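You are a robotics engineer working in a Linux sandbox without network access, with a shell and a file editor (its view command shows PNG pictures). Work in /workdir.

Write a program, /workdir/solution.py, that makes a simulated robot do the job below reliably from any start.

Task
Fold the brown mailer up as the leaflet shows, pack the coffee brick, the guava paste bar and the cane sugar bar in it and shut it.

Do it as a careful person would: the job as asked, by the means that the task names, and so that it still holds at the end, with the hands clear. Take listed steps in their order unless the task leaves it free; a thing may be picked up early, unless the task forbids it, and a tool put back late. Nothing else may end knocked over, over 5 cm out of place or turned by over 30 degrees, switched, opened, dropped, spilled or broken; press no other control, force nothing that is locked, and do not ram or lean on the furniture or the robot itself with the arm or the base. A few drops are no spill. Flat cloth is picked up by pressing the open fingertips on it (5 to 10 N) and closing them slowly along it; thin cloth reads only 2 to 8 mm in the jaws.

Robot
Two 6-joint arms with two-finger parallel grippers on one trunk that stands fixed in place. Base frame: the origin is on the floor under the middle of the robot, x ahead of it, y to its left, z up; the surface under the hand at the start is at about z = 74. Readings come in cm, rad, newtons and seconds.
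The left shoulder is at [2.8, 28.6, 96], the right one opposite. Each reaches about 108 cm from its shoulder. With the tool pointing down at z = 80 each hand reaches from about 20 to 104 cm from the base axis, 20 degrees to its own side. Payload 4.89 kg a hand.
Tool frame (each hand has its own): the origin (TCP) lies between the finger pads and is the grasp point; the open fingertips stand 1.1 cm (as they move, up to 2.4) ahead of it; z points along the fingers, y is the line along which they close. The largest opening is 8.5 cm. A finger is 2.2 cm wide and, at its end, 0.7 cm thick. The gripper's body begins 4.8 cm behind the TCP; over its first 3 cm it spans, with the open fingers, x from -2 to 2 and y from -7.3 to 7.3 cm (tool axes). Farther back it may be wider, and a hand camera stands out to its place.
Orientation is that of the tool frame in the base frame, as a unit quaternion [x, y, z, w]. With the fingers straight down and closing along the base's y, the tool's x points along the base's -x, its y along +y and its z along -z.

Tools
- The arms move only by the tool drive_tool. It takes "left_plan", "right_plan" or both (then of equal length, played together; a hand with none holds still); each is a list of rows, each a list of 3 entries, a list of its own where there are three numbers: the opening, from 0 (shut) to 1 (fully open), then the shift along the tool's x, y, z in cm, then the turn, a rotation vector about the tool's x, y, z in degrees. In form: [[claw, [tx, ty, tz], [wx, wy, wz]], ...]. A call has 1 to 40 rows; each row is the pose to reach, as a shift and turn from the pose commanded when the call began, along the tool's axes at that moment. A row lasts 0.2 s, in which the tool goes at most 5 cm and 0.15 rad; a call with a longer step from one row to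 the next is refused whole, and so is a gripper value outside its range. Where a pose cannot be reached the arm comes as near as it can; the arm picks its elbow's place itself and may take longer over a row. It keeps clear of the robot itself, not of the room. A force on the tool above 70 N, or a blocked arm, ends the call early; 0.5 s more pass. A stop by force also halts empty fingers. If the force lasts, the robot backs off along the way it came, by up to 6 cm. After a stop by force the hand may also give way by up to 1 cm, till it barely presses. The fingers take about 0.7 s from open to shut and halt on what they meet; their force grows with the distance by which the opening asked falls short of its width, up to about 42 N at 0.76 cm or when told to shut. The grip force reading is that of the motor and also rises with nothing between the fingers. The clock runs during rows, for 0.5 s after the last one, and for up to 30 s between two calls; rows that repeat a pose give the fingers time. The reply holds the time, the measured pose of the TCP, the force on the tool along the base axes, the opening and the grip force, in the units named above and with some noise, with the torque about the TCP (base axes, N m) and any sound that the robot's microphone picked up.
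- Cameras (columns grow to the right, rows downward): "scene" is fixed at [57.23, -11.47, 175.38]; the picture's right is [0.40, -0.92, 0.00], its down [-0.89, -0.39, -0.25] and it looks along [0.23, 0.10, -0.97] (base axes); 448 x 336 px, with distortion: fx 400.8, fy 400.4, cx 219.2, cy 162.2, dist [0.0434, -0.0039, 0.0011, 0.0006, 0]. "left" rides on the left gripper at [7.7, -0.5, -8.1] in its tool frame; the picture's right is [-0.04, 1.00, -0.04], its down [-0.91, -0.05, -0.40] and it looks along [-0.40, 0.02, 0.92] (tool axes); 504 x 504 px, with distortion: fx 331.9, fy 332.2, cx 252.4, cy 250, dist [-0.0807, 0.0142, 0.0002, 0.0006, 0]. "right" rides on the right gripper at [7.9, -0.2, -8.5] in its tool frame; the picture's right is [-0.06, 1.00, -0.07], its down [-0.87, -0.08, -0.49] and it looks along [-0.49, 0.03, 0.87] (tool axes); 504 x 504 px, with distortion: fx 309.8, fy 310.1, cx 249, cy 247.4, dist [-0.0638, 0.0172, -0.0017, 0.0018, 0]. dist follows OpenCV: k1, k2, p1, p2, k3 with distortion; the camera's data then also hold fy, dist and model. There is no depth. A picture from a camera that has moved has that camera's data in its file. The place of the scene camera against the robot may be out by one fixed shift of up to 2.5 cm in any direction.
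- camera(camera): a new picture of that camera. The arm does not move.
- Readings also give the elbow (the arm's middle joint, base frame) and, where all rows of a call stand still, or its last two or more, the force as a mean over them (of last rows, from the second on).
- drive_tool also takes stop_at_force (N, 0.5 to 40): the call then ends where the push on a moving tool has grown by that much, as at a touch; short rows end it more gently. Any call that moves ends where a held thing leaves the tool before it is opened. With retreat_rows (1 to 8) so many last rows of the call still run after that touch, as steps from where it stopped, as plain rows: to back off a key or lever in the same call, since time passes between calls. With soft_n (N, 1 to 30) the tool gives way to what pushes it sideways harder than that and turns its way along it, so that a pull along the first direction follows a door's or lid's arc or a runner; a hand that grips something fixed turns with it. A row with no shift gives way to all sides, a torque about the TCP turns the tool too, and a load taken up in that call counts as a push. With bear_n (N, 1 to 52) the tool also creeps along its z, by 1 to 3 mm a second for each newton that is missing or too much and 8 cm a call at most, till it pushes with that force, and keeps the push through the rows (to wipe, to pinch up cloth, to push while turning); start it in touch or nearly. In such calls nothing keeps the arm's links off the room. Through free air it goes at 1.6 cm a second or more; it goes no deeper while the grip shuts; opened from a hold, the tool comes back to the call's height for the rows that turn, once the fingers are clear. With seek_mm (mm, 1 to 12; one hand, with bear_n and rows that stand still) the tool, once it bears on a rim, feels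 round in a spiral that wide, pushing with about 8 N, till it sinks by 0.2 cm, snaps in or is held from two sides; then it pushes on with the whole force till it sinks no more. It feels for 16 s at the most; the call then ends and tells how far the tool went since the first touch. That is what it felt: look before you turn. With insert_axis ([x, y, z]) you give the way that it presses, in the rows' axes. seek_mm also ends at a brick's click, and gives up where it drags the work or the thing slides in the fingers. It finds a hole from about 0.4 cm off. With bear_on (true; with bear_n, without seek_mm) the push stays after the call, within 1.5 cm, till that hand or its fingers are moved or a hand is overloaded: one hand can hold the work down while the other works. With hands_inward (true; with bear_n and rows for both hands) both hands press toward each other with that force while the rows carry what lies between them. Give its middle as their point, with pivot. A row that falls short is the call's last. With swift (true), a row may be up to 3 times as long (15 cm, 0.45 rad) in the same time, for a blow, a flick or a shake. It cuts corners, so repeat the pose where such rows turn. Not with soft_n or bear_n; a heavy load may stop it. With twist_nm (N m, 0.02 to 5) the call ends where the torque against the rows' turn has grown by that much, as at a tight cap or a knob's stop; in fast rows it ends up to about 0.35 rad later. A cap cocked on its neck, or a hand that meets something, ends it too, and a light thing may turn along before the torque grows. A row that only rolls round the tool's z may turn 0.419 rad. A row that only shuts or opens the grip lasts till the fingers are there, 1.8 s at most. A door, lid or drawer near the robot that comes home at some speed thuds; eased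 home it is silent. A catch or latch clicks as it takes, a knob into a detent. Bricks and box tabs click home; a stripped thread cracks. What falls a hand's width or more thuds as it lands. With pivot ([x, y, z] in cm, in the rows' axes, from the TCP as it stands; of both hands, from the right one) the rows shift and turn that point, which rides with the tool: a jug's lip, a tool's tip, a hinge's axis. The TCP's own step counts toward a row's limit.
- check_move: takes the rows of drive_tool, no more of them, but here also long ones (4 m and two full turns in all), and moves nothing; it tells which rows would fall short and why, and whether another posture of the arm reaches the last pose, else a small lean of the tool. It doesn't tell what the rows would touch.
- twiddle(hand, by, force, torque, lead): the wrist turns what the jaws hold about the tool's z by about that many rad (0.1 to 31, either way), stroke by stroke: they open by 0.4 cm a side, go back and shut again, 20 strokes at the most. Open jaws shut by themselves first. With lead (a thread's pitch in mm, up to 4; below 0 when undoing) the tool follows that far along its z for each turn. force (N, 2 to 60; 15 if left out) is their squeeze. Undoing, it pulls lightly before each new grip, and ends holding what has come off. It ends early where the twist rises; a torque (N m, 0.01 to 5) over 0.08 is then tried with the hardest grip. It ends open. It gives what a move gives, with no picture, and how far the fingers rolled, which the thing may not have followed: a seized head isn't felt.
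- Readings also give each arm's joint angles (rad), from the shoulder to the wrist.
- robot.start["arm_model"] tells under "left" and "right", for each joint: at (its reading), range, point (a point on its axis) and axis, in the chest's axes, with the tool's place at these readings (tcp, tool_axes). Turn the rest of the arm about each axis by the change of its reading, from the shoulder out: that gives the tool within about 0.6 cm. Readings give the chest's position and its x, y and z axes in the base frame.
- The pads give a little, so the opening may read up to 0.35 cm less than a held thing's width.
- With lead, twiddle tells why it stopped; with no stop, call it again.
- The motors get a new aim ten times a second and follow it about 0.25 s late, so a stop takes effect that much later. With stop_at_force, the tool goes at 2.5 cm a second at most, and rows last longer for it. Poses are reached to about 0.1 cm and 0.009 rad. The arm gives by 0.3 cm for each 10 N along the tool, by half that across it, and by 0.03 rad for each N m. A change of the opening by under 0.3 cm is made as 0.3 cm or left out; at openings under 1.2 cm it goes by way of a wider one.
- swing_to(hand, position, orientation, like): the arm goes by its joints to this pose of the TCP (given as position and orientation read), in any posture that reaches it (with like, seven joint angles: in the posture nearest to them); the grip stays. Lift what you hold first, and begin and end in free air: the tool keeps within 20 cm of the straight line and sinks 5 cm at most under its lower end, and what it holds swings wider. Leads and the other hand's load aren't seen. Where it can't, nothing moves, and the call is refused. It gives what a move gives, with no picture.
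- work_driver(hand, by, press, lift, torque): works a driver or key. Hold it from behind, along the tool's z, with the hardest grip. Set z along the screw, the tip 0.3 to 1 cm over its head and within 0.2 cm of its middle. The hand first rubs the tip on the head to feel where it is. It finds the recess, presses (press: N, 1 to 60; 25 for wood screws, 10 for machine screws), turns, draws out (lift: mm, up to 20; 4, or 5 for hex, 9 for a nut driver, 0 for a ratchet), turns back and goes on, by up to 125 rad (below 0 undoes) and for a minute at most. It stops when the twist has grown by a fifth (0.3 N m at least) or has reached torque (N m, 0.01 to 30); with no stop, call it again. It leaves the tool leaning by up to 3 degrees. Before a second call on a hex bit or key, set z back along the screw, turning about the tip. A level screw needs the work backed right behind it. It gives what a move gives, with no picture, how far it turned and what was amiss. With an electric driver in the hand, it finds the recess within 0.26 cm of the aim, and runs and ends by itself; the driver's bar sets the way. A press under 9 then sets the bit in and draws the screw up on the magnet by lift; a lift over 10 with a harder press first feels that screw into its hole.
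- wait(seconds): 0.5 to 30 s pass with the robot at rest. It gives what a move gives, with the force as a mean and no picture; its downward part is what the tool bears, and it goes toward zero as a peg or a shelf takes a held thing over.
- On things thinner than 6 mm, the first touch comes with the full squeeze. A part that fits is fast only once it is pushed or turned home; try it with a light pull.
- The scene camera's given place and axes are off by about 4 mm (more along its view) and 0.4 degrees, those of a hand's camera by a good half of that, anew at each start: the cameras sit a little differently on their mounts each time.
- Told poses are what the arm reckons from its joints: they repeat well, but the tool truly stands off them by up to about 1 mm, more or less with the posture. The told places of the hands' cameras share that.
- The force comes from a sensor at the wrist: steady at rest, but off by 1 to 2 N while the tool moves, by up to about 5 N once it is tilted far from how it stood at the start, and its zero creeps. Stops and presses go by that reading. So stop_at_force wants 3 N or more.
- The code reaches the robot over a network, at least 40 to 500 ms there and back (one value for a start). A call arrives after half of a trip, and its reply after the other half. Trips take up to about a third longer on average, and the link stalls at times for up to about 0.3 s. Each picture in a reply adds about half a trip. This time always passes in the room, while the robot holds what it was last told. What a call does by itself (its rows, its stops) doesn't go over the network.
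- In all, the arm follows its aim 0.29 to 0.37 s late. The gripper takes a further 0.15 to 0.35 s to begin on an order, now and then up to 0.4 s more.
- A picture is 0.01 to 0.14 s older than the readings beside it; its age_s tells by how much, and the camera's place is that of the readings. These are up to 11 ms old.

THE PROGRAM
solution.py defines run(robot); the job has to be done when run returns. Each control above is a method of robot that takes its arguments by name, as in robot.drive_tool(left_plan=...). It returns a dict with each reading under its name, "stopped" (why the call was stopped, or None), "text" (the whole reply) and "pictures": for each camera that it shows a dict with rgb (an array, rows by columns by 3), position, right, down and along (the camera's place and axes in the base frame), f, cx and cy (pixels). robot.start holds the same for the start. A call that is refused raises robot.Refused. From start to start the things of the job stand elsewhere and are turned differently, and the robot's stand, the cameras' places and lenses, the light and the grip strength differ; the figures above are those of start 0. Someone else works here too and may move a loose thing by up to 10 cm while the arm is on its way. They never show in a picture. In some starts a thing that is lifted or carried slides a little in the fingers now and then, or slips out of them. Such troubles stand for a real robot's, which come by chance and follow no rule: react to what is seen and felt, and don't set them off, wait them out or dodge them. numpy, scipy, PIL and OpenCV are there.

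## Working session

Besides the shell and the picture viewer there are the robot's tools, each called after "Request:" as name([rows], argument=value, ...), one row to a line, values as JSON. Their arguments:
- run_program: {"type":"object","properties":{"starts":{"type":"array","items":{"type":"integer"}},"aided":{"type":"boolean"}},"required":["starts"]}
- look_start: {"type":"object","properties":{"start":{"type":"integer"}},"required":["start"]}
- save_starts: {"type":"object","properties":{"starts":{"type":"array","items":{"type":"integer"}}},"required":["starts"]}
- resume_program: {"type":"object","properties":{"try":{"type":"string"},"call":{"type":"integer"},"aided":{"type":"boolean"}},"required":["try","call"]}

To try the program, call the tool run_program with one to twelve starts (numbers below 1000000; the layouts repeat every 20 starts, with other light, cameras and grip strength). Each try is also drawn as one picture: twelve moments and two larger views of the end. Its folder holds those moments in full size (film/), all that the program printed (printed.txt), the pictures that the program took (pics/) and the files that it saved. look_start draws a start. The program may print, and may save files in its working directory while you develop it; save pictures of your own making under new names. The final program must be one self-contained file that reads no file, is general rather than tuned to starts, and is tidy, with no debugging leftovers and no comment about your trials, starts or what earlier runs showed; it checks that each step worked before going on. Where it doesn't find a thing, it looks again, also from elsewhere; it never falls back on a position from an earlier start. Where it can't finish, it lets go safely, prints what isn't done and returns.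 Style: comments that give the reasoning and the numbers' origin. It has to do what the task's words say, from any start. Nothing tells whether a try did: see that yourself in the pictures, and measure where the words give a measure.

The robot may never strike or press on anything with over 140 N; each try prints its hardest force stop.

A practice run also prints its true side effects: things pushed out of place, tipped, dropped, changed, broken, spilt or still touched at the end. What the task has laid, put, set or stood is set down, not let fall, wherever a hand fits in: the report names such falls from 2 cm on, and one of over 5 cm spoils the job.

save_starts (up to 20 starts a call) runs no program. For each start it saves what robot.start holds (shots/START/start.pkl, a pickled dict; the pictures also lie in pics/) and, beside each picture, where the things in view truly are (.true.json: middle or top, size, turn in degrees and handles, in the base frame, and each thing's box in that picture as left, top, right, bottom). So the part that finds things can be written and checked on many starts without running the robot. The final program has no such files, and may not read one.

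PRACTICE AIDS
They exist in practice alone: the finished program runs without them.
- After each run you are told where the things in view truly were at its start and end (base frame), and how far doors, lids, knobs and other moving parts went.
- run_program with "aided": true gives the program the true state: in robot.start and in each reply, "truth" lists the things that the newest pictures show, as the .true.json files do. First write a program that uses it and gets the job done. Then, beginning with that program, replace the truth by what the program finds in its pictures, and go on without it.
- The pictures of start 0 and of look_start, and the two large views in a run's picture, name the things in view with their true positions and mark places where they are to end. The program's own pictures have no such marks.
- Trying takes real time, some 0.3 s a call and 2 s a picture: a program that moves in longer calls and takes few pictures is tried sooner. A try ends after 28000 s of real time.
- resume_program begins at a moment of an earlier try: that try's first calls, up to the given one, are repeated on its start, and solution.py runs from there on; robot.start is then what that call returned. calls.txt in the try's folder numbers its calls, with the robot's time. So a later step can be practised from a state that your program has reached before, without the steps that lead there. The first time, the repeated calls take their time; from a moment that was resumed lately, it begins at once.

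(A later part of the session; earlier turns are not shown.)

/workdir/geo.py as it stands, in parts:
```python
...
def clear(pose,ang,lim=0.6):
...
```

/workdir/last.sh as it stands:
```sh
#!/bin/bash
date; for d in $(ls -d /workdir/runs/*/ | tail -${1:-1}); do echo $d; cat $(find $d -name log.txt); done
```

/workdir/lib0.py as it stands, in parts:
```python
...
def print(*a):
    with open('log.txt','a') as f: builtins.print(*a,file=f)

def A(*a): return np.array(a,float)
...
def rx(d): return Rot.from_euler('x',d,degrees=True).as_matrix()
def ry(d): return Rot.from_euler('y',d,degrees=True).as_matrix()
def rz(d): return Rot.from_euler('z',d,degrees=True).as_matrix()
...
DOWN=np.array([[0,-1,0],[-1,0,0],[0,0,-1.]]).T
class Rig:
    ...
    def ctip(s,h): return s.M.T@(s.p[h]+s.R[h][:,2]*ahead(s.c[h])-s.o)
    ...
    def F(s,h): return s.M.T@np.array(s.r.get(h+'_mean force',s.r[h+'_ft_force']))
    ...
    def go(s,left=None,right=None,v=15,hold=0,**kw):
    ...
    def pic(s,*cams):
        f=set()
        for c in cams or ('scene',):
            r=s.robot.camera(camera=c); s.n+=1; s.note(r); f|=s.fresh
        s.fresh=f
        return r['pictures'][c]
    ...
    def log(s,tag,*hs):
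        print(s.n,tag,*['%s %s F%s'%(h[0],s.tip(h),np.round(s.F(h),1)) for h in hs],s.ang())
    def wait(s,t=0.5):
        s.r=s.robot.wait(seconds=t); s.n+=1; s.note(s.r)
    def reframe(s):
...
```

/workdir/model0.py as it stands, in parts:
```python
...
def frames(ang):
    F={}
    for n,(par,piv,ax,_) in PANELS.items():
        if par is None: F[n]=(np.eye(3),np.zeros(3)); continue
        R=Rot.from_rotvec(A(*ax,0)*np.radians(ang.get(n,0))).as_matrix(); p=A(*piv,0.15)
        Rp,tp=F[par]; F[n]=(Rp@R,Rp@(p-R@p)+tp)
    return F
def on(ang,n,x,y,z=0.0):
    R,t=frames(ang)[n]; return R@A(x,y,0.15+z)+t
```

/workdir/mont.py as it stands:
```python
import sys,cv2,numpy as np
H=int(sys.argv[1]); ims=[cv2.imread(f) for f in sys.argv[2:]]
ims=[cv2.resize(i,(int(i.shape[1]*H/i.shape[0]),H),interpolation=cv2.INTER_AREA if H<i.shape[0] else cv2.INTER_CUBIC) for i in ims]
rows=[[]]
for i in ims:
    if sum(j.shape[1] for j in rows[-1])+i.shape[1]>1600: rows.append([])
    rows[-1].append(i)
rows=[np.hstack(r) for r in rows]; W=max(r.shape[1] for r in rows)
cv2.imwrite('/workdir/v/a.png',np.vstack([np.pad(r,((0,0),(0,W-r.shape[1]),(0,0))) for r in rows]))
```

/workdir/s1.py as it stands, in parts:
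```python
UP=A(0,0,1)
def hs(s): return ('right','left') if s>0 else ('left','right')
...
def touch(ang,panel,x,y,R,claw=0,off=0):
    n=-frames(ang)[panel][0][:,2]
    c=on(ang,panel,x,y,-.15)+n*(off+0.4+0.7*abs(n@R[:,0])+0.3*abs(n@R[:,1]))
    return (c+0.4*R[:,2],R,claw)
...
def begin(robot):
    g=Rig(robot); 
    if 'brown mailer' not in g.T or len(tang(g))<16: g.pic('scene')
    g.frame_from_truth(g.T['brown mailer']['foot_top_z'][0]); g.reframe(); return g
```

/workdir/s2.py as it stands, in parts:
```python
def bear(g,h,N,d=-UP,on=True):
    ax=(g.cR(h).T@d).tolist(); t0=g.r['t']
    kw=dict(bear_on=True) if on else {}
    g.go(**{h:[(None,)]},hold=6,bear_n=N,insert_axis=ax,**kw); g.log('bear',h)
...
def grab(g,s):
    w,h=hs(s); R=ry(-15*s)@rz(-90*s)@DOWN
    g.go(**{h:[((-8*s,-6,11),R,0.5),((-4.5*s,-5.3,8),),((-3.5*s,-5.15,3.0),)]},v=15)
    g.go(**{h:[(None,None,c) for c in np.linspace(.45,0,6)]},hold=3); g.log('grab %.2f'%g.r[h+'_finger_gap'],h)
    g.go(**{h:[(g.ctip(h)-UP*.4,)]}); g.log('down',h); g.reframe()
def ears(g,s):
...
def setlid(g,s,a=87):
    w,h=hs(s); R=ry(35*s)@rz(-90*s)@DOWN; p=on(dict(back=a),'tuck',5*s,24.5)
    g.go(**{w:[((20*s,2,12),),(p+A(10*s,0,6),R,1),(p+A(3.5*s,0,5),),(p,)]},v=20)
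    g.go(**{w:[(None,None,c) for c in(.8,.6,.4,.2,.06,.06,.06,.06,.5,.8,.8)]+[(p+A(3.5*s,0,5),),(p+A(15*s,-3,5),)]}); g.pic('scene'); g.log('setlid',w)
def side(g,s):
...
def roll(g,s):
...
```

```bash
cd /workdir && ./last.sh | grep -v "^    " | cut -c1-200
```

```text
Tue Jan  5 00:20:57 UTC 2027
/workdir/runs/033_start14/
6 bear l 0.02 0.97 0.97 F 0.8 -8.5 29.4 M[0.  0.  0.1] y-95 t0
16 corner r -0.07 -12.54 -0.06 F 1.0 -12.0 5.1 M[-0.   0.2  0.1] y-95 t0
17 lift r -0.02 -4.24 4.77 F 0.6 -2.6 4.2 front=105.3 M[0.1 0.5 0.1] y-95 t0
18 rel r 0.00 -11.03 8.97 F 0.3 0.6 0.2 l -0.08 1.38 0.97 F -0.6 -0.9 36.2 front=51.8
20 bear l 0.04 8.01 0.96 F 0.5 -14.0 36.7 M[0.1 2.6 0.1] y-96 t0
22 grab 1.43 r 3.44 -5.07 3.78 F 1.2 -4.8 20.9 front=60.3 M[0.1 2.7 0.1] y-96 t0
23 base30 r 3.46 -3.63 7.74 F -3.0 8.3 -5.3 l 0.01 8.10 0.99 F -0.1 -12.8 39.5 front=50.8 back=19.5 outerR=2.8 outerL=2.8 M[0.  3.  1.8] y-96 t20
24 base70 r 3.53 1.11 12.49 F 2.1 -3.8 0.6 l 0.01 8.18 0.99 F 2.7 -8.2 37.8 front=39.6 back=48.9 M[0.1 4.6 4. ] y-96 t49
27 down r 3.50 -4.81 3.31 F -0.1 3.5 13.0 front=88.6 back=17.2 outerR=0.3 outerL=0.3 M[0.1 0.4 0.1] y-95 t0
30 bear l -16.19 -0.02 0.32 F -3.4 -3.8 24.0 topL=-1.5 innerL=1.4 M[0.  0.  0.1] y-95 t0
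31 let go l -16.18 0.04 0.32 F -3.1 -4.2 25.1 front=51.8
32 under r 5.93 22.25 3.77 F 10.7 7.5 2.9 back=20.1 lid=1.1 wingR=-0.8 M[-0.   0.1  0.1] y-95 t0
33 back50 r 5.18 18.21 12.59 F 0.1 1.4 0.0 l -16.18 0.01 0.27 F -3.8 -4.8 24.9 back=41.4 lid=6 outerL=2.5 topL=2.1 innerL=2 bearL=0.8 M[-0.1  0.1  1.7] y-95 t7
34 back125 r 5.36 -4.50 15.08 F -0.3 1.7 1.1 l -16.10 -0.02 0.25 F -2.2 -5.5 24.4 front=51.1 lid=7.3 wingR=0.1 outerL=0 topL=-0.5 innerL=0.6 bearL=-0.4 wingL=-5.1 M[ 0.  -0.1  0.1] y-96 t0
35 slid r 0.01 2.26 4.38 F 0.1 0.4 3.6 back=127.5 lid=1.2
36 over dz 0.95 r -0.08 1.49 2.92 F 0.6 3.8 25.7 back=143.2 bearR=-11.3 bearL=-11.3 M[ 0.  -0.2  0.1] y-96 t0
37 over dz 0.57 r -0.09 1.54 2.54 F 2.7 2.6 32.0 back=147 bearR=-21.2 bearL=-21.2
38 over dz 0.30 r -0.10 1.53 2.27 F 2.7 2.2 36.7 back=149.7 bearR=-28.2 bearL=-28.2
39 over dz 0.14 r -0.12 1.54 2.11 F 2.1 2.7 38.4 back=151.5 bearR=-35.2 bearL=-35.2
41 peak back=154.5 bearR=-46.5 bearL=-46.5
42 rel r 19.25 11.16 16.98 F 0.7 -0.2 1.8 l -16.07 -0.04 0.24 F -2.6 -5.3 24.9 back=87.4 bearR=-22.8 bearL=-22.8 M[ 0.1 -0.3  0.1] y-96 t0
45 f131 r 0.02 -2.51 4.51 F -0.0 -3.7 1.4 l -16.17 0.00 0.23 F -0.4 -3.7 25.0 front=128.3 M[-0.   0.4  0.1] y-95 t0
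46 over dz 1.02 r -0.14 -1.08 3.10 F 1.4 -4.5 25.3 front=145 fearR=-14.1 fearL=-14.1
47 over dz 0.48 r -0.13 -0.91 2.55 F 2.5 -1.2 30.1 front=150.7 fearR=-30.4 fearL=-30.4
48 over dz -0.04 r -0.13 -0.81 2.03 F 0.9 1.2 26.8 front=155.4 fearR=-48.9 fearL=-48.9
resume stopped in row 3 (right hand): t
50 rel r -0.04 -7.74 4.48 F 1.1 1.1 1.3 l -16.16 0.01 0.24 F 0.3 -3.4 24.5 front=87 fearR=-23.6 fearL=-23.6
resume stopped in row 3 (left hand): th
53 walls M[-0.1  0.4  0.1] y-95 t0
55 grab 0.28 l -3.58 -5.16 2.98 F 1.0 -0.3 0.3 front=90 back=86 M[0.  0.  0.1] y-95 t0
56 down l -3.57 -5.13 2.96 F 0.9 -2.0 8.9 
58 bear90 r 9.51 1.54 2.11 F 1.8 0.8 0.3 back=89.8 bearR=89
59 bear165 r 5.55 3.03 1.36 F 2.0 -0.8 0.8 back=81.9 bearR=162.5
60 rel r 15.54 2.52 4.39 F 0.5 0.6 0.5 l -3.57 -5.15 2.95 F -1.2 -1.4 9.2 back=80.4 bearR=83.7
62 fear90 r 9.55 -1.49 2.00 F 2.3 -0.6 1.1 fearR=88.3 M[-0.   0.1  0.1] y-95 t0
63 fear165 r 5.56 -2.96 1.24 F 1.2 1.0 1.3 fearR=167.2
64 rel r 15.51 -2.58 4.29 F -0.1 -0.1 1.1 l -3.56 -5.12 2.95 F -0.5 0.1 8.2 fearR=86.2
67 setlid r 20.04 3.09 24.52 F 0.7 0.8 0.5 back=86.4 M[0.  0.  0.1] y-95 t0
68 tilted l -3.97 -5.21 5.14 F 0.9 -0.3 1.0 front=82.8 back=85 outerL=3.9 topL=1 M[ 0.  -0.1  2.1] y-95 t10
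69 under r 20.52 -1.06 2.07 F 1.3 0.3 0.3 l -3.99 -5.22 5.15 F 1.0 0.1 0.6 outerR=1.9
70 lowered r 20.55 -1.07 2.07 F 1.3 0.3 -0.6 l -3.49 -5.19 2.95 F 1.1 -0.8 8.6 front=90.2 outerR=13.4 topR=6.9 innerR=6.1 outerL=0.8 M[ 0.1 -0.1  0.1] y-95 t0
71 outer50 r 17.23 -1.03 8.57 F 1.0 0.2 0.5 l -3.58 -5.12 2.95 F 1.9 -0.1 8.2 outerR=47.2 innerR=6.7 M[0.  0.  0.1] y-95 t0
72 outer90 r 9.76 -1.03 11.59 F 1.3 -0.3 0.5 l -3.58 -5.12 2.95 F 1.3 -0.9 8.1 back=84 outerR=87.9 innerR=6.1 fearR=89.3 bearR=89.1
73 p62 r 5.08 -1.05 9.52 F 0.8 1.0 3.4 outerR=90.4 topR=47.6 innerR=11.9 fearR=90 bearR=90
74 open r 7.73 -1.05 8.38 F -0.1 -0.4 2.8 topR=51 innerR=10.6
75 p90 gap 5.80 grip 0.3 r 6.91 -1.07 6.06 F 0.9 0.4 2.3 topR=77.1
76 p120 gap 4.87 grip 0.0 r 7.15 -1.06 3.96 F 0.6 0.1 3.6 outerR=89.7 topR=93.4 innerR=26.8
77 p140 gap 3.72 grip 0.6 r 7.68 -1.07 2.75 F -1.0 -0.7 2.6 back=84.7 topR=95.1 innerR=48.4
78 p155 gap 2.97 grip 1.0 r 8.15 -1.02 2.33 F -1.1 -0.9 2.0 topR=96.1 innerR=59.8
79 p165 gap 2.32 grip 4.4 r 8.34 -1.07 2.40 F -2.8 -1.5 0.5 back=85.4 outerR=89.1 innerR=65.9 bearR=89.3
80 p172 gap 2.13 grip 11.5 r 8.57 -1.10 2.43 F -3.2 -1.1 1.2 topR=89.5 innerR=75.1 M[0.2 0.  0.2] y-95 t0
81 p180 gap 1.40 grip 11.3 r 8.95 -1.12 2.51 F -4.0 -0.5 0.6 topR=71.9 innerR=102.1 M[0.2 0.  0.1] y-95 t0
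82 squeeze gap 0.92 r 9.11 -1.08 2.56 F -0.9 -0.3 0.4 outerR=90 topR=70.5 innerR=109.6 M[0.1 0.  0.1] y-95 t0
83 opened r 9.10 -1.10 2.51 F 0.1 0.3 0.3 topR=78 innerR=101.2
```

```bash
cd /workdir
cp s2.py s2_033.py; cat runs/033_start14/calls.txt | tail -8 | cut -c1-200; ls runs/033_start14/pics; python3 mont.py 500 runs/033_start14/pics/084_left.png runs/033_start14/pics/085_scene.png
```

```text
78 186.8 s drive_tool
79 190.1 s drive_tool
80 193.3 s drive_tool
81 196.1 s drive_tool
82 198.1 s drive_tool
83 199.6 s drive_tool
84 199.7 s camera
85 199.9 s camera
000_left.json
000_left.png
000_right.json
000_right.png
000_scene.json
000_scene.png
001_scene.json
001_scene.png
003_right.json
003_right.png
004_left.json
004_left.png
036_scene.json
036_scene.png
053_scene.json
053_scene.png
056_scene.json
056_scene.png
069_scene.json
069_scene.png
088_scene.json
088_scene.png
108_left.json
108_left.png
109_scene.json
109_scene.png[ WARN:0@0.007] global loadsave.cpp:275 findDecoder imread_('runs/033_start14/pics/084_left.png'): can't open/read file: check file path/integrity
[ WARN:0@0.007] global loadsave.cpp:275 findDecoder imread_('runs/033_start14/pics/085_scene.png'): can't open/read file: check file path/integrity
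Traceback (most recent call last):
  File "/workdir/mont.py", line 3, in <module>
    ims=[cv2.resize(i,(int(i.shape[1]*H/i.shape[0]),H),interpolation=cv2.INTER_AREA if H<i.shape[0] else cv2.INTER_CUBIC) for i in ims]
                           ^^^^^^^
AttributeError: 'NoneType' object has no attribute 'shape'
```

View /workdir/runs/033_start14/film.png

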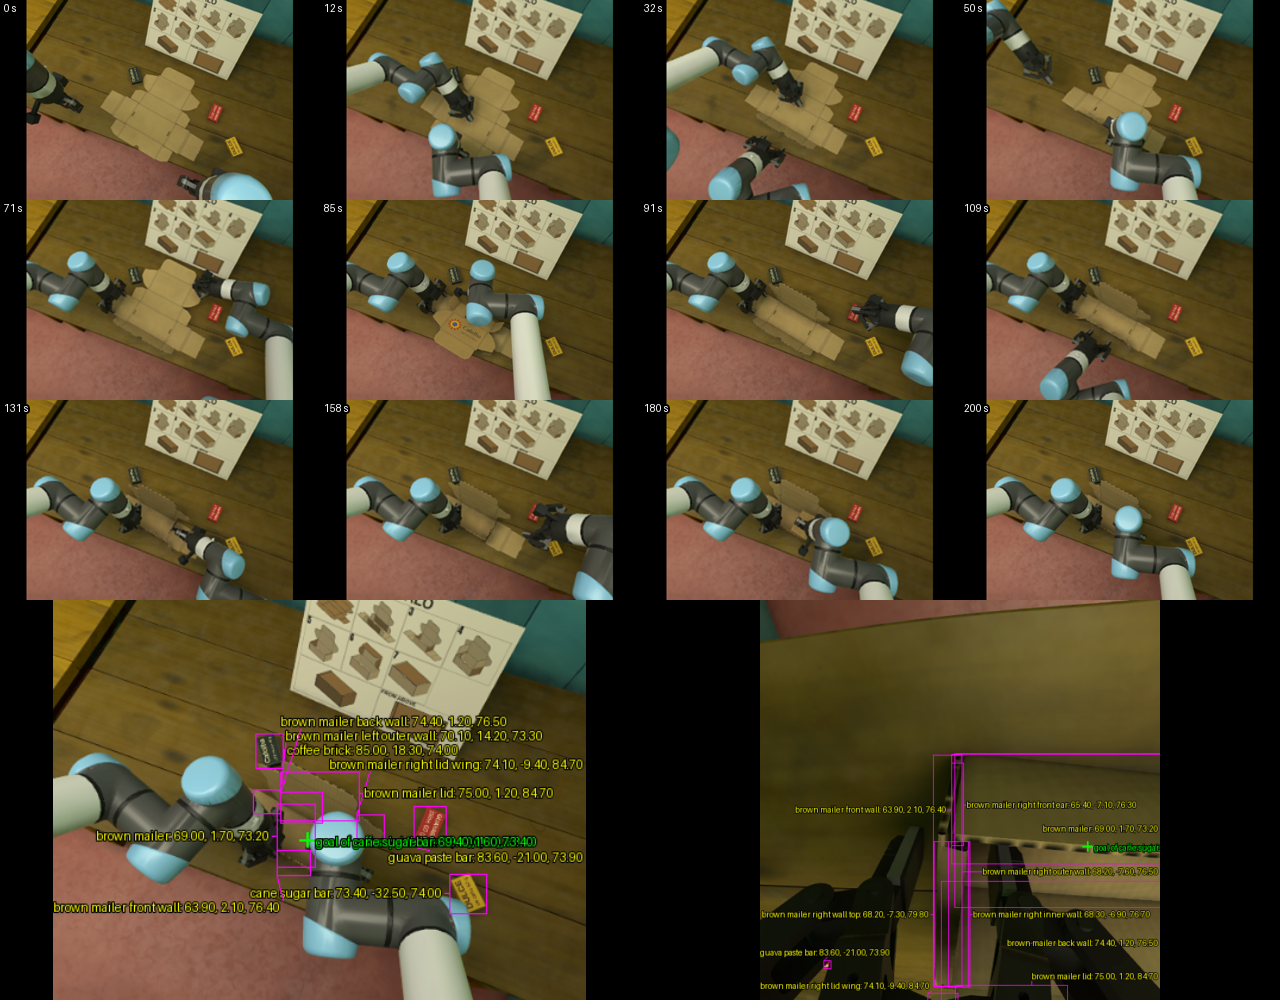

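```bash
cd /workdir && cat >> s2.py <<'E'
def ridge(g,s):
    w,h=hs(s); R=rx(5)@DOWN
    g.go(**{w:[((9*s,-1.3,8.5),),((9*s,-1,8.5),R,0),((8.3*s,-1,7.3),)]},v=10)
    for k in range(8):
        g.go(**{w:[(g.ctip(w)-0.25*UP,)]}); g.log('ridge',w)
        if g.F(w)[2]>35: break
    g.go(**{w:[((9*s,-1,9.5),),((14*s,-2,11),)]},v=8); g.log('off',h)
def letgo(g,s):
    w,h=hs(s)
    g.go(**{h:[(None,None,c) for c in(.2,.4,.4,.4,.4)]+[((-5*s,-5.3,9),),((-20*s,-6,12),DOWN)]}); g.pic('scene'); g.log('let go')
E
cat > e1.py <<'E'
def run(robot):
    g=begin(robot); g.pic('right','left'); ridge(g,1); letgo(g,1); g.reframe(); grab(g,-1); ears(g,-1); setlid(g,-1,89); side(g,-1); roll(g,-1); ridge(g,-1); letgo(g,-1)
E
cat lib0.py model0.py s1.py s2.py e1.py > solution.py
```

```text
(no output)
```

Request:
resume_program(try="033_start14", call=85, aided=true)

```text
start 14: the program ran to its end; ended at 321 s after 59 calls; force stops 0; side effects: none; picture: runs/034_start14/film.png
truly, at the start (base frame, cm): brown mailer middle [68.0, 2.1, 73.2], turned -95.0 degrees; coffee brick middle [85.0, 18.3, 74.0], turned 41.0 degrees; brown mailer inside top [68.4, 2.0, 73.4], turned -95.0 degrees; guava paste bar middle [83.6, -21.0, 73.9], turned 179.0 degrees; cane sugar bar middle [73.4, -32.5, 74.0], turned 46.0 degrees; brown mailer left front ear middle [60.8, 14.0, 73.2], turned to -0.0 degrees (shut 90.0, open 0.0); brown mailer left inner wall middle [69.7, 21.7, 73.2], turned to -0.0 degrees (shut 90.0, open 0.0); brown mailer left wall top middle [69.4, 18.2, 73.2], turned to -0.0 degrees (shut 90.0, open 0.0); brown mailer left outer wall middle [69.1, 14.6, 73.2], turned to -0.0 degrees (shut 90.0, open 0.0); brown mailer front wall middle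 [59.6, 2.8, 73.2], turned to 0.0 degrees (shut 90.0, open 0.0); brown mailer left back ear middle [77.2, 12.5, 73.2], turned to 0.0 degrees (shut 90.0, open 0.0); brown mailer right inner wall middle [66.2, -17.5, 73.2], turned to -0.0 degrees (shut 90.0, open 0.0); brown mailer right front ear middle [58.7, -8.4, 73.2], turned to -0.0 degrees (shut 90.0, open 0.0); brown mailer right wall top middle [66.5, -14.1, 73.2], turned to -0.0 degrees (shut 90.0, open 0.0); brown mailer right outer wall middle [66.8, -10.5, 73.2], turned to -0.0 degrees (shut 90.0, open 0.0); brown mailer back wall middle [76.3, 1.3, 73.2], turned to -0.0 degrees (shut 90.0, open 0.0)
truly, at the end (base frame, cm): brown mailer middle [69.1, 1.7, 73.2], turned -95.0 degrees; coffee brick middle [86.7, 17.7, 74.0], turned 40.0 degrees; brown mailer inside top [69.5, 1.7, 73.4], turned -95.0 degrees; guava paste bar middle [83.6, -21.0, 73.9], turned 179.0 degrees; cane sugar bar middle [73.4, -32.5, 74.0], turned 46.0 degrees; brown mailer left wall top middle [69.9, 10.7, 79.7], turned to 94.8 degrees (shut 90.0, open 0.0); brown mailer left lid wing middle [75.5, 11.8, 84.7], turned to -6.3 degrees (shut 90.0, open 0.0); brown mailer left outer wall middle [69.9, 11.0, 76.5], turned to 89.6 degrees (shut 90.0, open 0.0); brown mailer left front ear middle [67.0, 10.9, 76.3], turned to 89.4 degrees (shut 90.0, open 0.0); brown mailer left inner wall middle [69.8, 10.3, 76.5], turned to 84.5 degrees (shut 90.0, open 0.0); brown mailer left back ear middle [72.8, 10.4, 76.4], turned to 89.4 degrees (shut 90.0, open 0.0); brown mailer right wall top middle [68.4, -7.3, 79.7], turned to 94.7 degrees (shut 90.0, open 0.0); brown mailer right lid wing middle [73.5, -9.3, 84.7], turned to 0.0 degrees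 (shut 90.0, open 0.0); brown mailer right front ear middle [65.5, -7.0, 76.3], turned to 89.5 degrees (shut 90.0, open 0.0); brown mailer lid middle [74.4, 1.3, 84.7], turned to 0.2 degrees (shut 90.0, open 0.0); brown mailer right outer wall middle [68.3, -7.6, 76.5], turned to 89.6 degrees (shut 90.0, open 0.0)
truly, parts that move: brown mailer left front ear turns from 90 (shut) to 0 (open) degrees: -0 at the start, -48.9 to 166.1 on the way, 89.4 at the end; brown mailer left inner wall turns from 90 (shut) to 0 (open) degrees: -0 at the start, -0 to 109.4 on the way, 84.5 at the end; brown mailer left wall top turns from 90 (shut) to 0 (open) degrees: -0 at the start, -1.6 to 99 on the way, 94.8 at the end; brown mailer left outer wall turns from 90 (shut) to 0 (open) degrees: -0 at the start, -0 to 90.4 on the way, 89.6 at the end; brown mailer front wall turns from 90 (shut) to 0 (open) degrees: 0 at the start, 0 to 155.4 on the way, 89.8 at the end; brown mailer left back ear turns from 90 (shut) to 0 (open) degrees: 0 at the start, -46.5 to 161.8 on the way, 89.4 at the end; brown mailer right inner wall turns from 90 (shut) to 0 (open) degrees: -0 at the start, -0 to 109.6 on the way, 84.7 at the end; brown mailer right front ear turns from 90 (shut) to 0 (open) degrees: -0 at the start, -48.9 to 167.2 on the way, 89.5 at the end
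```

```bash
cd /workdir && ./last.sh | grep -v "^    " | cut -c1-200
```

```text
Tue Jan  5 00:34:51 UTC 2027
/workdir/runs/034_start14/
5 ridge r 8.35 -0.99 7.11 F -0.1 -0.0 1.7 front=89.8 back=85.3 lid=1.2 outerR=89.7 topR=79.2 innerR=100 fearR=89.5 bearR=89.4 outerL=0.8 fearL=-23.6 M[0.  0.  0.1] y-95 t0
  >> 6 ['heard: click']
6 ridge r 8.33 -0.94 6.93 F 0.2 0.9 4.1 back=86.6 topR=80.6 innerR=98.7
7 ridge r 8.31 -0.96 6.81 F 0.3 -0.4 6.6 back=88.4
8 ridge r 8.28 -0.95 6.70 F 0.6 -0.8 9.8 topR=86 innerR=93.3
9 ridge r 8.25 -0.96 6.59 F 0.4 -1.2 11.7 topR=93.1 innerR=86.2
10 ridge r 8.26 -0.96 6.50 F 0.6 -3.5 16.2 topR=94.5 innerR=84.8
11 ridge r 8.24 -0.95 6.48 F 1.9 -3.2 19.6 
12 ridge r 8.24 -0.93 6.44 F 1.5 -5.6 25.6 
13 off l -3.56 -5.13 2.93 F 1.9 0.2 7.3 
15 let go topL=1 innerL=0.8 wingL=-5.1
17 grab 0.28 r 3.46 -5.08 3.07 F 0.5 -0.2 3.1 
18 down r 3.46 -5.08 3.07 F 1.1 -2.2 10.4 
20 bear90 l -9.66 1.57 1.73 F -0.1 0.4 3.0 bearL=86.7
21 bear165 l -5.60 3.06 0.86 F -0.2 -1.5 3.0 bearL=161.8 M[0.1 0.1 0.1] y-95 t0
22 rel l -15.64 2.53 4.00 F 0.2 -0.1 2.8 r 3.43 -5.06 3.06 F 0.6 0.4 9.9 bearL=82.9 wingL=-6.4
24 fear90 l -9.69 -1.53 1.60 F 0.3 -0.1 3.1 fearL=86.7 M[0.  0.  0.1] y-95 t0
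25 fear165 l -5.65 -2.98 0.83 F -0.1 0.8 2.2 fearL=166.1
26 rel l -15.63 -2.49 3.94 F 1.1 0.3 3.0 r 3.40 -5.15 3.06 F 0.5 0.4 10.2 fearL=85.5
29 setlid l -20.12 2.48 24.17 F 1.2 0.5 2.4 lid=0.2
30 tilted r 3.98 -5.26 3.94 F 0.3 0.0 0.2 M[ 0.1 -0.1  1.6] y-95 t9
31 under l -20.63 -0.98 1.63 F 0.0 -0.5 3.0 r 3.98 -5.27 3.95 F 0.6 0.2 0.4 
32 lowered l -20.66 -1.01 1.63 F -0.3 -0.4 2.6 r 3.39 -5.20 3.04 F 0.3 -2.3 10.2 outerL=12.2 topL=6.3 innerL=5.6 M[ 0.  -0.1  0.1] y-95 t0
33 outer50 l -17.31 -1.00 8.21 F -0.5 0.2 1.3 r 3.36 -5.11 3.04 F -0.9 -1.4 9.7 outerL=46 topL=7.7 innerL=6.8 M[-0.   0.1  0.1] y-95 t0
34 outer90 l -9.81 -1.03 11.23 F -0.0 -0.8 0.9 r 3.36 -5.10 3.04 F -0.3 -1.6 9.6 outerL=88.3 topL=6.8 innerL=6.1 fearL=89.3
35 p62 l -5.16 -0.98 9.08 F 0.5 1.3 2.8 outerL=90.4 topL=51.5 innerL=11.9 fearL=90
36 open l -7.87 -1.03 7.98 F 1.2 0.5 2.6 topL=54.5 innerL=10.2 bearL=89.6
37 p90 gap 5.80 grip 0.5 l -6.97 -1.06 5.65 F 0.7 -0.0 2.2 topL=81.6
38 p120 gap 4.96 grip 1.0 l -7.26 -1.08 3.52 F 0.4 1.0 3.4 topL=99 innerL=24.7
39 p140 gap 3.75 grip 0.6 l -7.86 -1.09 2.37 F 1.6 0.1 2.4 innerL=47.6
40 p155 gap 2.83 grip 0.9 l -8.25 -1.08 1.93 F 2.0 0.4 1.7 innerL=59.7
41 p165 gap 2.44 grip 6.0 l -8.45 -1.11 1.95 F 6.6 0.3 0.2 outerL=89.1 topL=97.8 innerL=63.5 M[-0.1  0.1  0.1] y-95 t0
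42 p172 gap 1.96 grip 8.0 l -8.72 -1.11 2.06 F 4.2 -0.4 0.5 topL=82.2 innerL=85.5 M[-0.2  0.1  0.1] y-95 t0
43 p180 gap 1.04 grip 4.0 l -9.15 -1.11 2.11 F 3.1 -1.4 0.9 outerL=89.9 topL=69.4 innerL=109.2
44 squeeze gap 0.92 l -9.17 -1.08 2.13 F 1.0 0.1 -0.3 topL=70.7
45 opened l -9.22 -1.02 2.14 F 0.0 -0.4 -0.4 topL=77.4 innerL=101.8 M[-0.1  0.1  0.1] y-95 t0
  >> 49 ['heard: click']
49 ridge l -8.43 -0.99 6.86 F -0.5 -0.1 3.1 topL=81.2 innerL=98.1
50 ridge l -8.44 -1.02 6.75 F -0.0 -0.9 5.9 
51 ridge l -8.44 -1.01 6.64 F -0.3 -1.5 8.6 topL=87.7 innerL=91.7
52 ridge l -8.38 -1.02 6.51 F 1.1 -1.1 11.9 topL=94.5 innerL=84.9
53 ridge l -8.38 -1.02 6.48 F 0.3 -2.2 16.0 
54 ridge l -8.39 -1.02 6.46 F 0.4 -3.1 20.3 
55 ridge l -8.40 -1.01 6.42 F 0.2 -4.2 24.5 
56 ridge l -8.40 -1.01 6.39 F -0.7 -5.6 30.5 
57 off r 3.30 -5.05 3.02 F -2.0 -0.1 9.2 back=89.3
59 let go 
```

```bash
cd /workdir
cat >> s2.py <<'E'
def pack(g):
    for n,x,z in(('guava paste bar',2.6,0.3),('cane sugar bar',-2.6,0.3),('coffee brick',0,2.05)):
        t=g.T[n]; c=g.M.T@(np.array(t['centre'])-g.o); s=1 if c[0]>0 else -1; w,h=hs(s); c[2]=0.35
        a=(t['yaw']-np.degrees(np.arctan2(g.M[1,0],g.M[0,0]))-90+90)%180-90
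        R=rz(a)@rx(6)@DOWN; op=(t['size'][1]+2.5)/8.5
        g.go(**{w:[(c+UP*9,R,op),(c+UP*2,)]},v=20); g.go(**{w:[(c,)]},v=6)
        g.go(**{w:[(None,None,k) for k in np.linspace(op,(t['size'][1]-.5)/8.5,5)]},hold=3); g.log('grip %.2f of %.2f, %.0f N'%(g.r[w+'_finger_gap'],t['size'][1],g.r[w+'_grasp_force']),w)
        p=A(x,0.3,z+.35)
        g.go(**{w:[(c+UP*9,),((22*s,-1,9),rx(6)@DOWN),((x,0.3,8.5),),(p+UP*1.2,)]},v=18); g.log('above',w)
        g.go(**{w:[(p,)]},v=3); g.log('down',w)
        g.go(**{w:[(None,None,(t['size'][1]+.5)/8.5)]},hold=3); g.log('open %.2f'%g.r[w+'_finger_gap'],w)
        g.go(**{w:[((x,-.5,9),),((20*s,-3,12),)]}); g.log('out')
def grab2(g,s):
    w,h=hs(s); R=ry(-8*s)@rz(-90*s)@DOWN
    g.go(**{h:[((-14*s,-12,12),R,0.25),((-3.5*s,-9,9),),((-3.2*s,-5.15,8),),((-2.8*s,-5.15,4.4),)]},v=15)
    g.go(**{h:[(None,None,c) for c in np.linspace(.2,0,3)]},hold=3); g.log('grab %.2f'%g.r[h+'_finger_gap'],h)
    g.go(**{h:[(g.ctip(h)-UP*.4,)]}); g.log('down',h); g.reframe()
def letgo2(g,s):
    w,h=hs(s)
    g.go(**{h:[(None,None,c) for c in(.2,.25,.25,.25,.25)]+[((-3.2*s,-5.15,8),),((-3.5*s,-10,9),),((-20*s,-12,12),)]}); g.pic('scene'); g.log('let go')
def tuck(g,s):
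    w,h=hs(s); R=ry(35*s)@rz(-90*s)@DOWN; P=lambda a,d=0:on(dict(back=89.5,tuck=a),'tuck',(5+d*.57)*s,24+d*.82)
    g.go(**{w:[((22*s,0,16),),(P(0,8)+A(8*s,0,0),R,0.7),(P(0,6),),(P(0),)]},v=20)
    g.go(**{w:[(None,None,c) for c in(.5,.3,.1,0)]},hold=3); g.log('gap %.2f'%g.r[w+'_finger_gap'],w)
    g.go(**{w:[(P(a),rx(a)@R) for a in range(5,106,5)]}); g.log('tuck',w,h)
    g.go(**{w:[(P(a),rx(a)@R) for a in range(100,54,-5)]+[(None,None,.4)]*4+[(P(55,7),),((22*s,-3,20),ry(60*s)@DOWN,0)]}); g.pic('scene'); g.log('rel',w,h)
def wing(g,s):
    w,h=hs(s); t='wingR' if s>0 else 'wingL'
    def wp(a,d=(0,0,0),lid=0):
        R=rx(np.interp(a,(90,170),(0,15)))@rz(-s*np.interp(a,(90,170),(0,20)))@ry(s*62)@DOWN
        return (touch({'back':89.5,'lid':lid,t:a},t,s*12.3,16.8,R)[0]+d,R,0)
    g.go(**{w:[((20*s,0,14),wp(0)[1],0),wp(-25,(6*s,0,1))]},v=20)
    g.go(**{w:[wp(a) for a in range(-25,96,10)]},v=10); g.log('w90',w)
    g.go(**{w:[wp(a) for a in range(105,176,10)]+[wp(175,lid=-4)]},v=10); g.wait(2); g.log('w175',w)
    g.go(**{w:[wp(a) for a in range(165,69,-10)]+[wp(70,(10*s,-2,2))]},v=20); g.log('rel',w,h)
def close(g,s):
    w,h=hs(s)
    g.go(**{h:[((-16*s,-1,10),ry(-22*s)@rz(-90*s)@DOWN,0.6),((-9.75*s,-1,7.6),)]},v=15); bear(g,h,22); g.reframe()
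    def wp(l,t,gap=None,b=4):
        T=dict(back=89.5,lid=l,tuck=t); tl=np.interp(l,(0,68),(-15,15)); c=on(T,'tuck',2*s,21.63+b,-.15); e=rx(tl)@A(0,1,0)
        n=-frames(T)['lid'][0][:,2]; d=(on(T,'lid',0,20,-.15)-c)@n/(e@n) if gap is None else gap
        return (c+e*d/2,rx(tl)@ry(20*s)@rz(90*s)@DOWN,d/8.5)
    p=wp(0,45,5.5)
    g.go(**{w:[((20*s,0,26),p[1],p[2]),(p[0]+UP*5,),p]},v=20)
    g.go(**{w:[wp(0,t,5.5-(t-45)/100) for t in range(50,119,4)]},v=6); g.log('t118',w,h)
    for l0,l1 in((0,20),(22,40),(42,52),(54,66)):
        g.go(**{w:[wp(l,np.interp(l,(54,66),(118,110)),b=np.interp(l,(20,60),(4,3))) for l in np.arange(l0,l1+1,2)]},v=6); g.log('l%d'%l1,w,h)
    t0,R,c=wp(66,110,b=3); e=rx(15)@A(0,1,0); L=t0+e*c*4.25; r=np.hypot(L[1]-5.15,L[2]-6.72); print('r',r)
    wl=lambda l,c,r:(on(dict(back=89.5,lid=l),'lid',2*s,11.72+r,-.15)-e*c*4.25,R,c)
    g.go(**{w:[wl(66,k,r) for k in np.linspace(c,1,6)]+[wl(l,1,r+(l-66)/8) for l in range(68,87,2)]},v=6); g.log('l86',w,h)
    for k in range(8):
        g.go(**{w:[(g.ctip(w)-0.25*UP,)]}); g.log('home',w)
        if g.F(w)[2]>15: break
    g.go(**{w:[(g.ctip(w)+UP*3,)]},v=4); g.log('off',w)
    g.go(**{w:[((20*s,0,18),)],h:[(g.ctip(h)+UP*.5,),(g.ctip(h)+UP*1,),(g.ctip(h)+UP*3,),((-20*s,0,16),)]}); g.wait(5); g.pic('scene'); g.log('end')
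E
sed -i "s/g.frame_from_truth(g.T\['brown mailer'\]\['foot_top_z'\]\[0\])/g.frame_from_truth(g.T['brown mailer']['centre'][2]-0.13)/" s1.py
cat > e1.py <<'E'
def run(robot):
    g=begin(robot); pack(g); g.pic('scene'); g.reframe(); grab2(g,1); tuck(g,1); wing(g,1); letgo2(g,1); grab2(g,-1); wing(g,-1); letgo2(g,-1); close(g,-1)
E
cat lib0.py model0.py s1.py s2.py e1.py > solution.py
cat > t2.py <<'E'
from geo import *
T=dict(front=90,back=89.5,fearR=90,fearL=90,bearR=90,bearL=90,outerR=90,outerL=90,topR=94,topL=94,innerR=86,innerL=86,wingR=95,wingL=95)
s=-1
for tw in(-90,90):
  H=(A(-9.75*s,-1,6.8),ry(-22*s)@rz(tw*s)@DOWN,0.6)
  for l,t in((0,53),(0,118),(30,118),(60,115),(90,90)): print(tw,l,clear(H,{**T,'lid':l,'tuck':t},0.8))
H=(A(-2.8*s,-5.15,4.4),ry(-8*s)@rz(-90*s)@DOWN,0.25)
for t in(0,53,105): print(clear(H,{**T,'tuck':t},0.8))
E
python3 t2.py
```

```text
-90 0 pad-/topR:0.15 pad+/topR:0.15 pad+/outerR:0.23 pad-/outerR:0.23 pad+/innerR:0.52 pad-/innerR:0.52 pad+/fearR:0.63 pad+/front:0.79
-90 0 pad-/topR:0.15 pad+/topR:0.15 pad+/outerR:0.23 pad-/outerR:0.23 pad+/innerR:0.52 pad-/innerR:0.52 pad+/fearR:0.63 pad+/front:0.79
-90 30 pad-/topR:0.15 pad+/topR:0.15 pad+/outerR:0.23 pad-/outerR:0.23 pad+/innerR:0.52 pad-/innerR:0.52 pad-/wingR:0.56 pad+/fearR:0.63 pad+/front:0.79
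-90 60 pad-/topR:0.15 pad+/topR:0.15 pad+/outerR:0.23 pad-/outerR:0.23 pad-/wingR:0.45 pad+/innerR:0.52 pad-/innerR:0.52 pad+/fearR:0.63 pad+/wingR:0.71 pad+/front:0.79
-90 90 pad-/topR:0.15 pad+/topR:0.15 pad+/outerR:0.23 pad-/outerR:0.23 pad+/innerR:0.52 pad-/innerR:0.52 pad+/wingR:0.56 pad+/lid:0.57 pad-/wingR:0.60 pad-/lid:0.60 pad+/fearR:0.63 pad+/front:0.79
90 0 cam/tuck:-0.85 pad-/topR:0.15 pad+/topR:0.15 pad+/outerR:0.23 pad-/outerR:0.23 pad+/innerR:0.52 pad-/innerR:0.52 pad-/fearR:0.62 pad-/front:0.79
90 0 pad-/topR:0.15 pad+/topR:0.15 pad+/outerR:0.23 pad-/outerR:0.23 pad+/innerR:0.52 pad-/innerR:0.52 pad-/fearR:0.62 pad-/front:0.79
90 30 pad-/topR:0.15 pad+/topR:0.15 pad+/outerR:0.23 pad-/outerR:0.23 pad+/innerR:0.52 pad-/innerR:0.52 pad+/wingR:0.56 pad-/fearR:0.62 pad-/front:0.79
90 60 pad-/topR:0.15 pad+/topR:0.15 pad+/outerR:0.23 pad-/outerR:0.23 pad+/wingR:0.45 pad+/innerR:0.52 pad-/innerR:0.52 pad-/fearR:0.62 pad-/wingR:0.71 pad-/front:0.79
90 90 pad-/topR:0.15 pad+/topR:0.15 pad+/outerR:0.23 pad-/outerR:0.23 pad+/innerR:0.52 pad-/innerR:0.52 pad-/wingR:0.56 pad-/lid:0.57 pad+/wingR:0.60 pad+/lid:0.60 pad-/fearR:0.62 pad-/front:0.79


drv-/tuck:0.05 cou-/tuck:0.79
```

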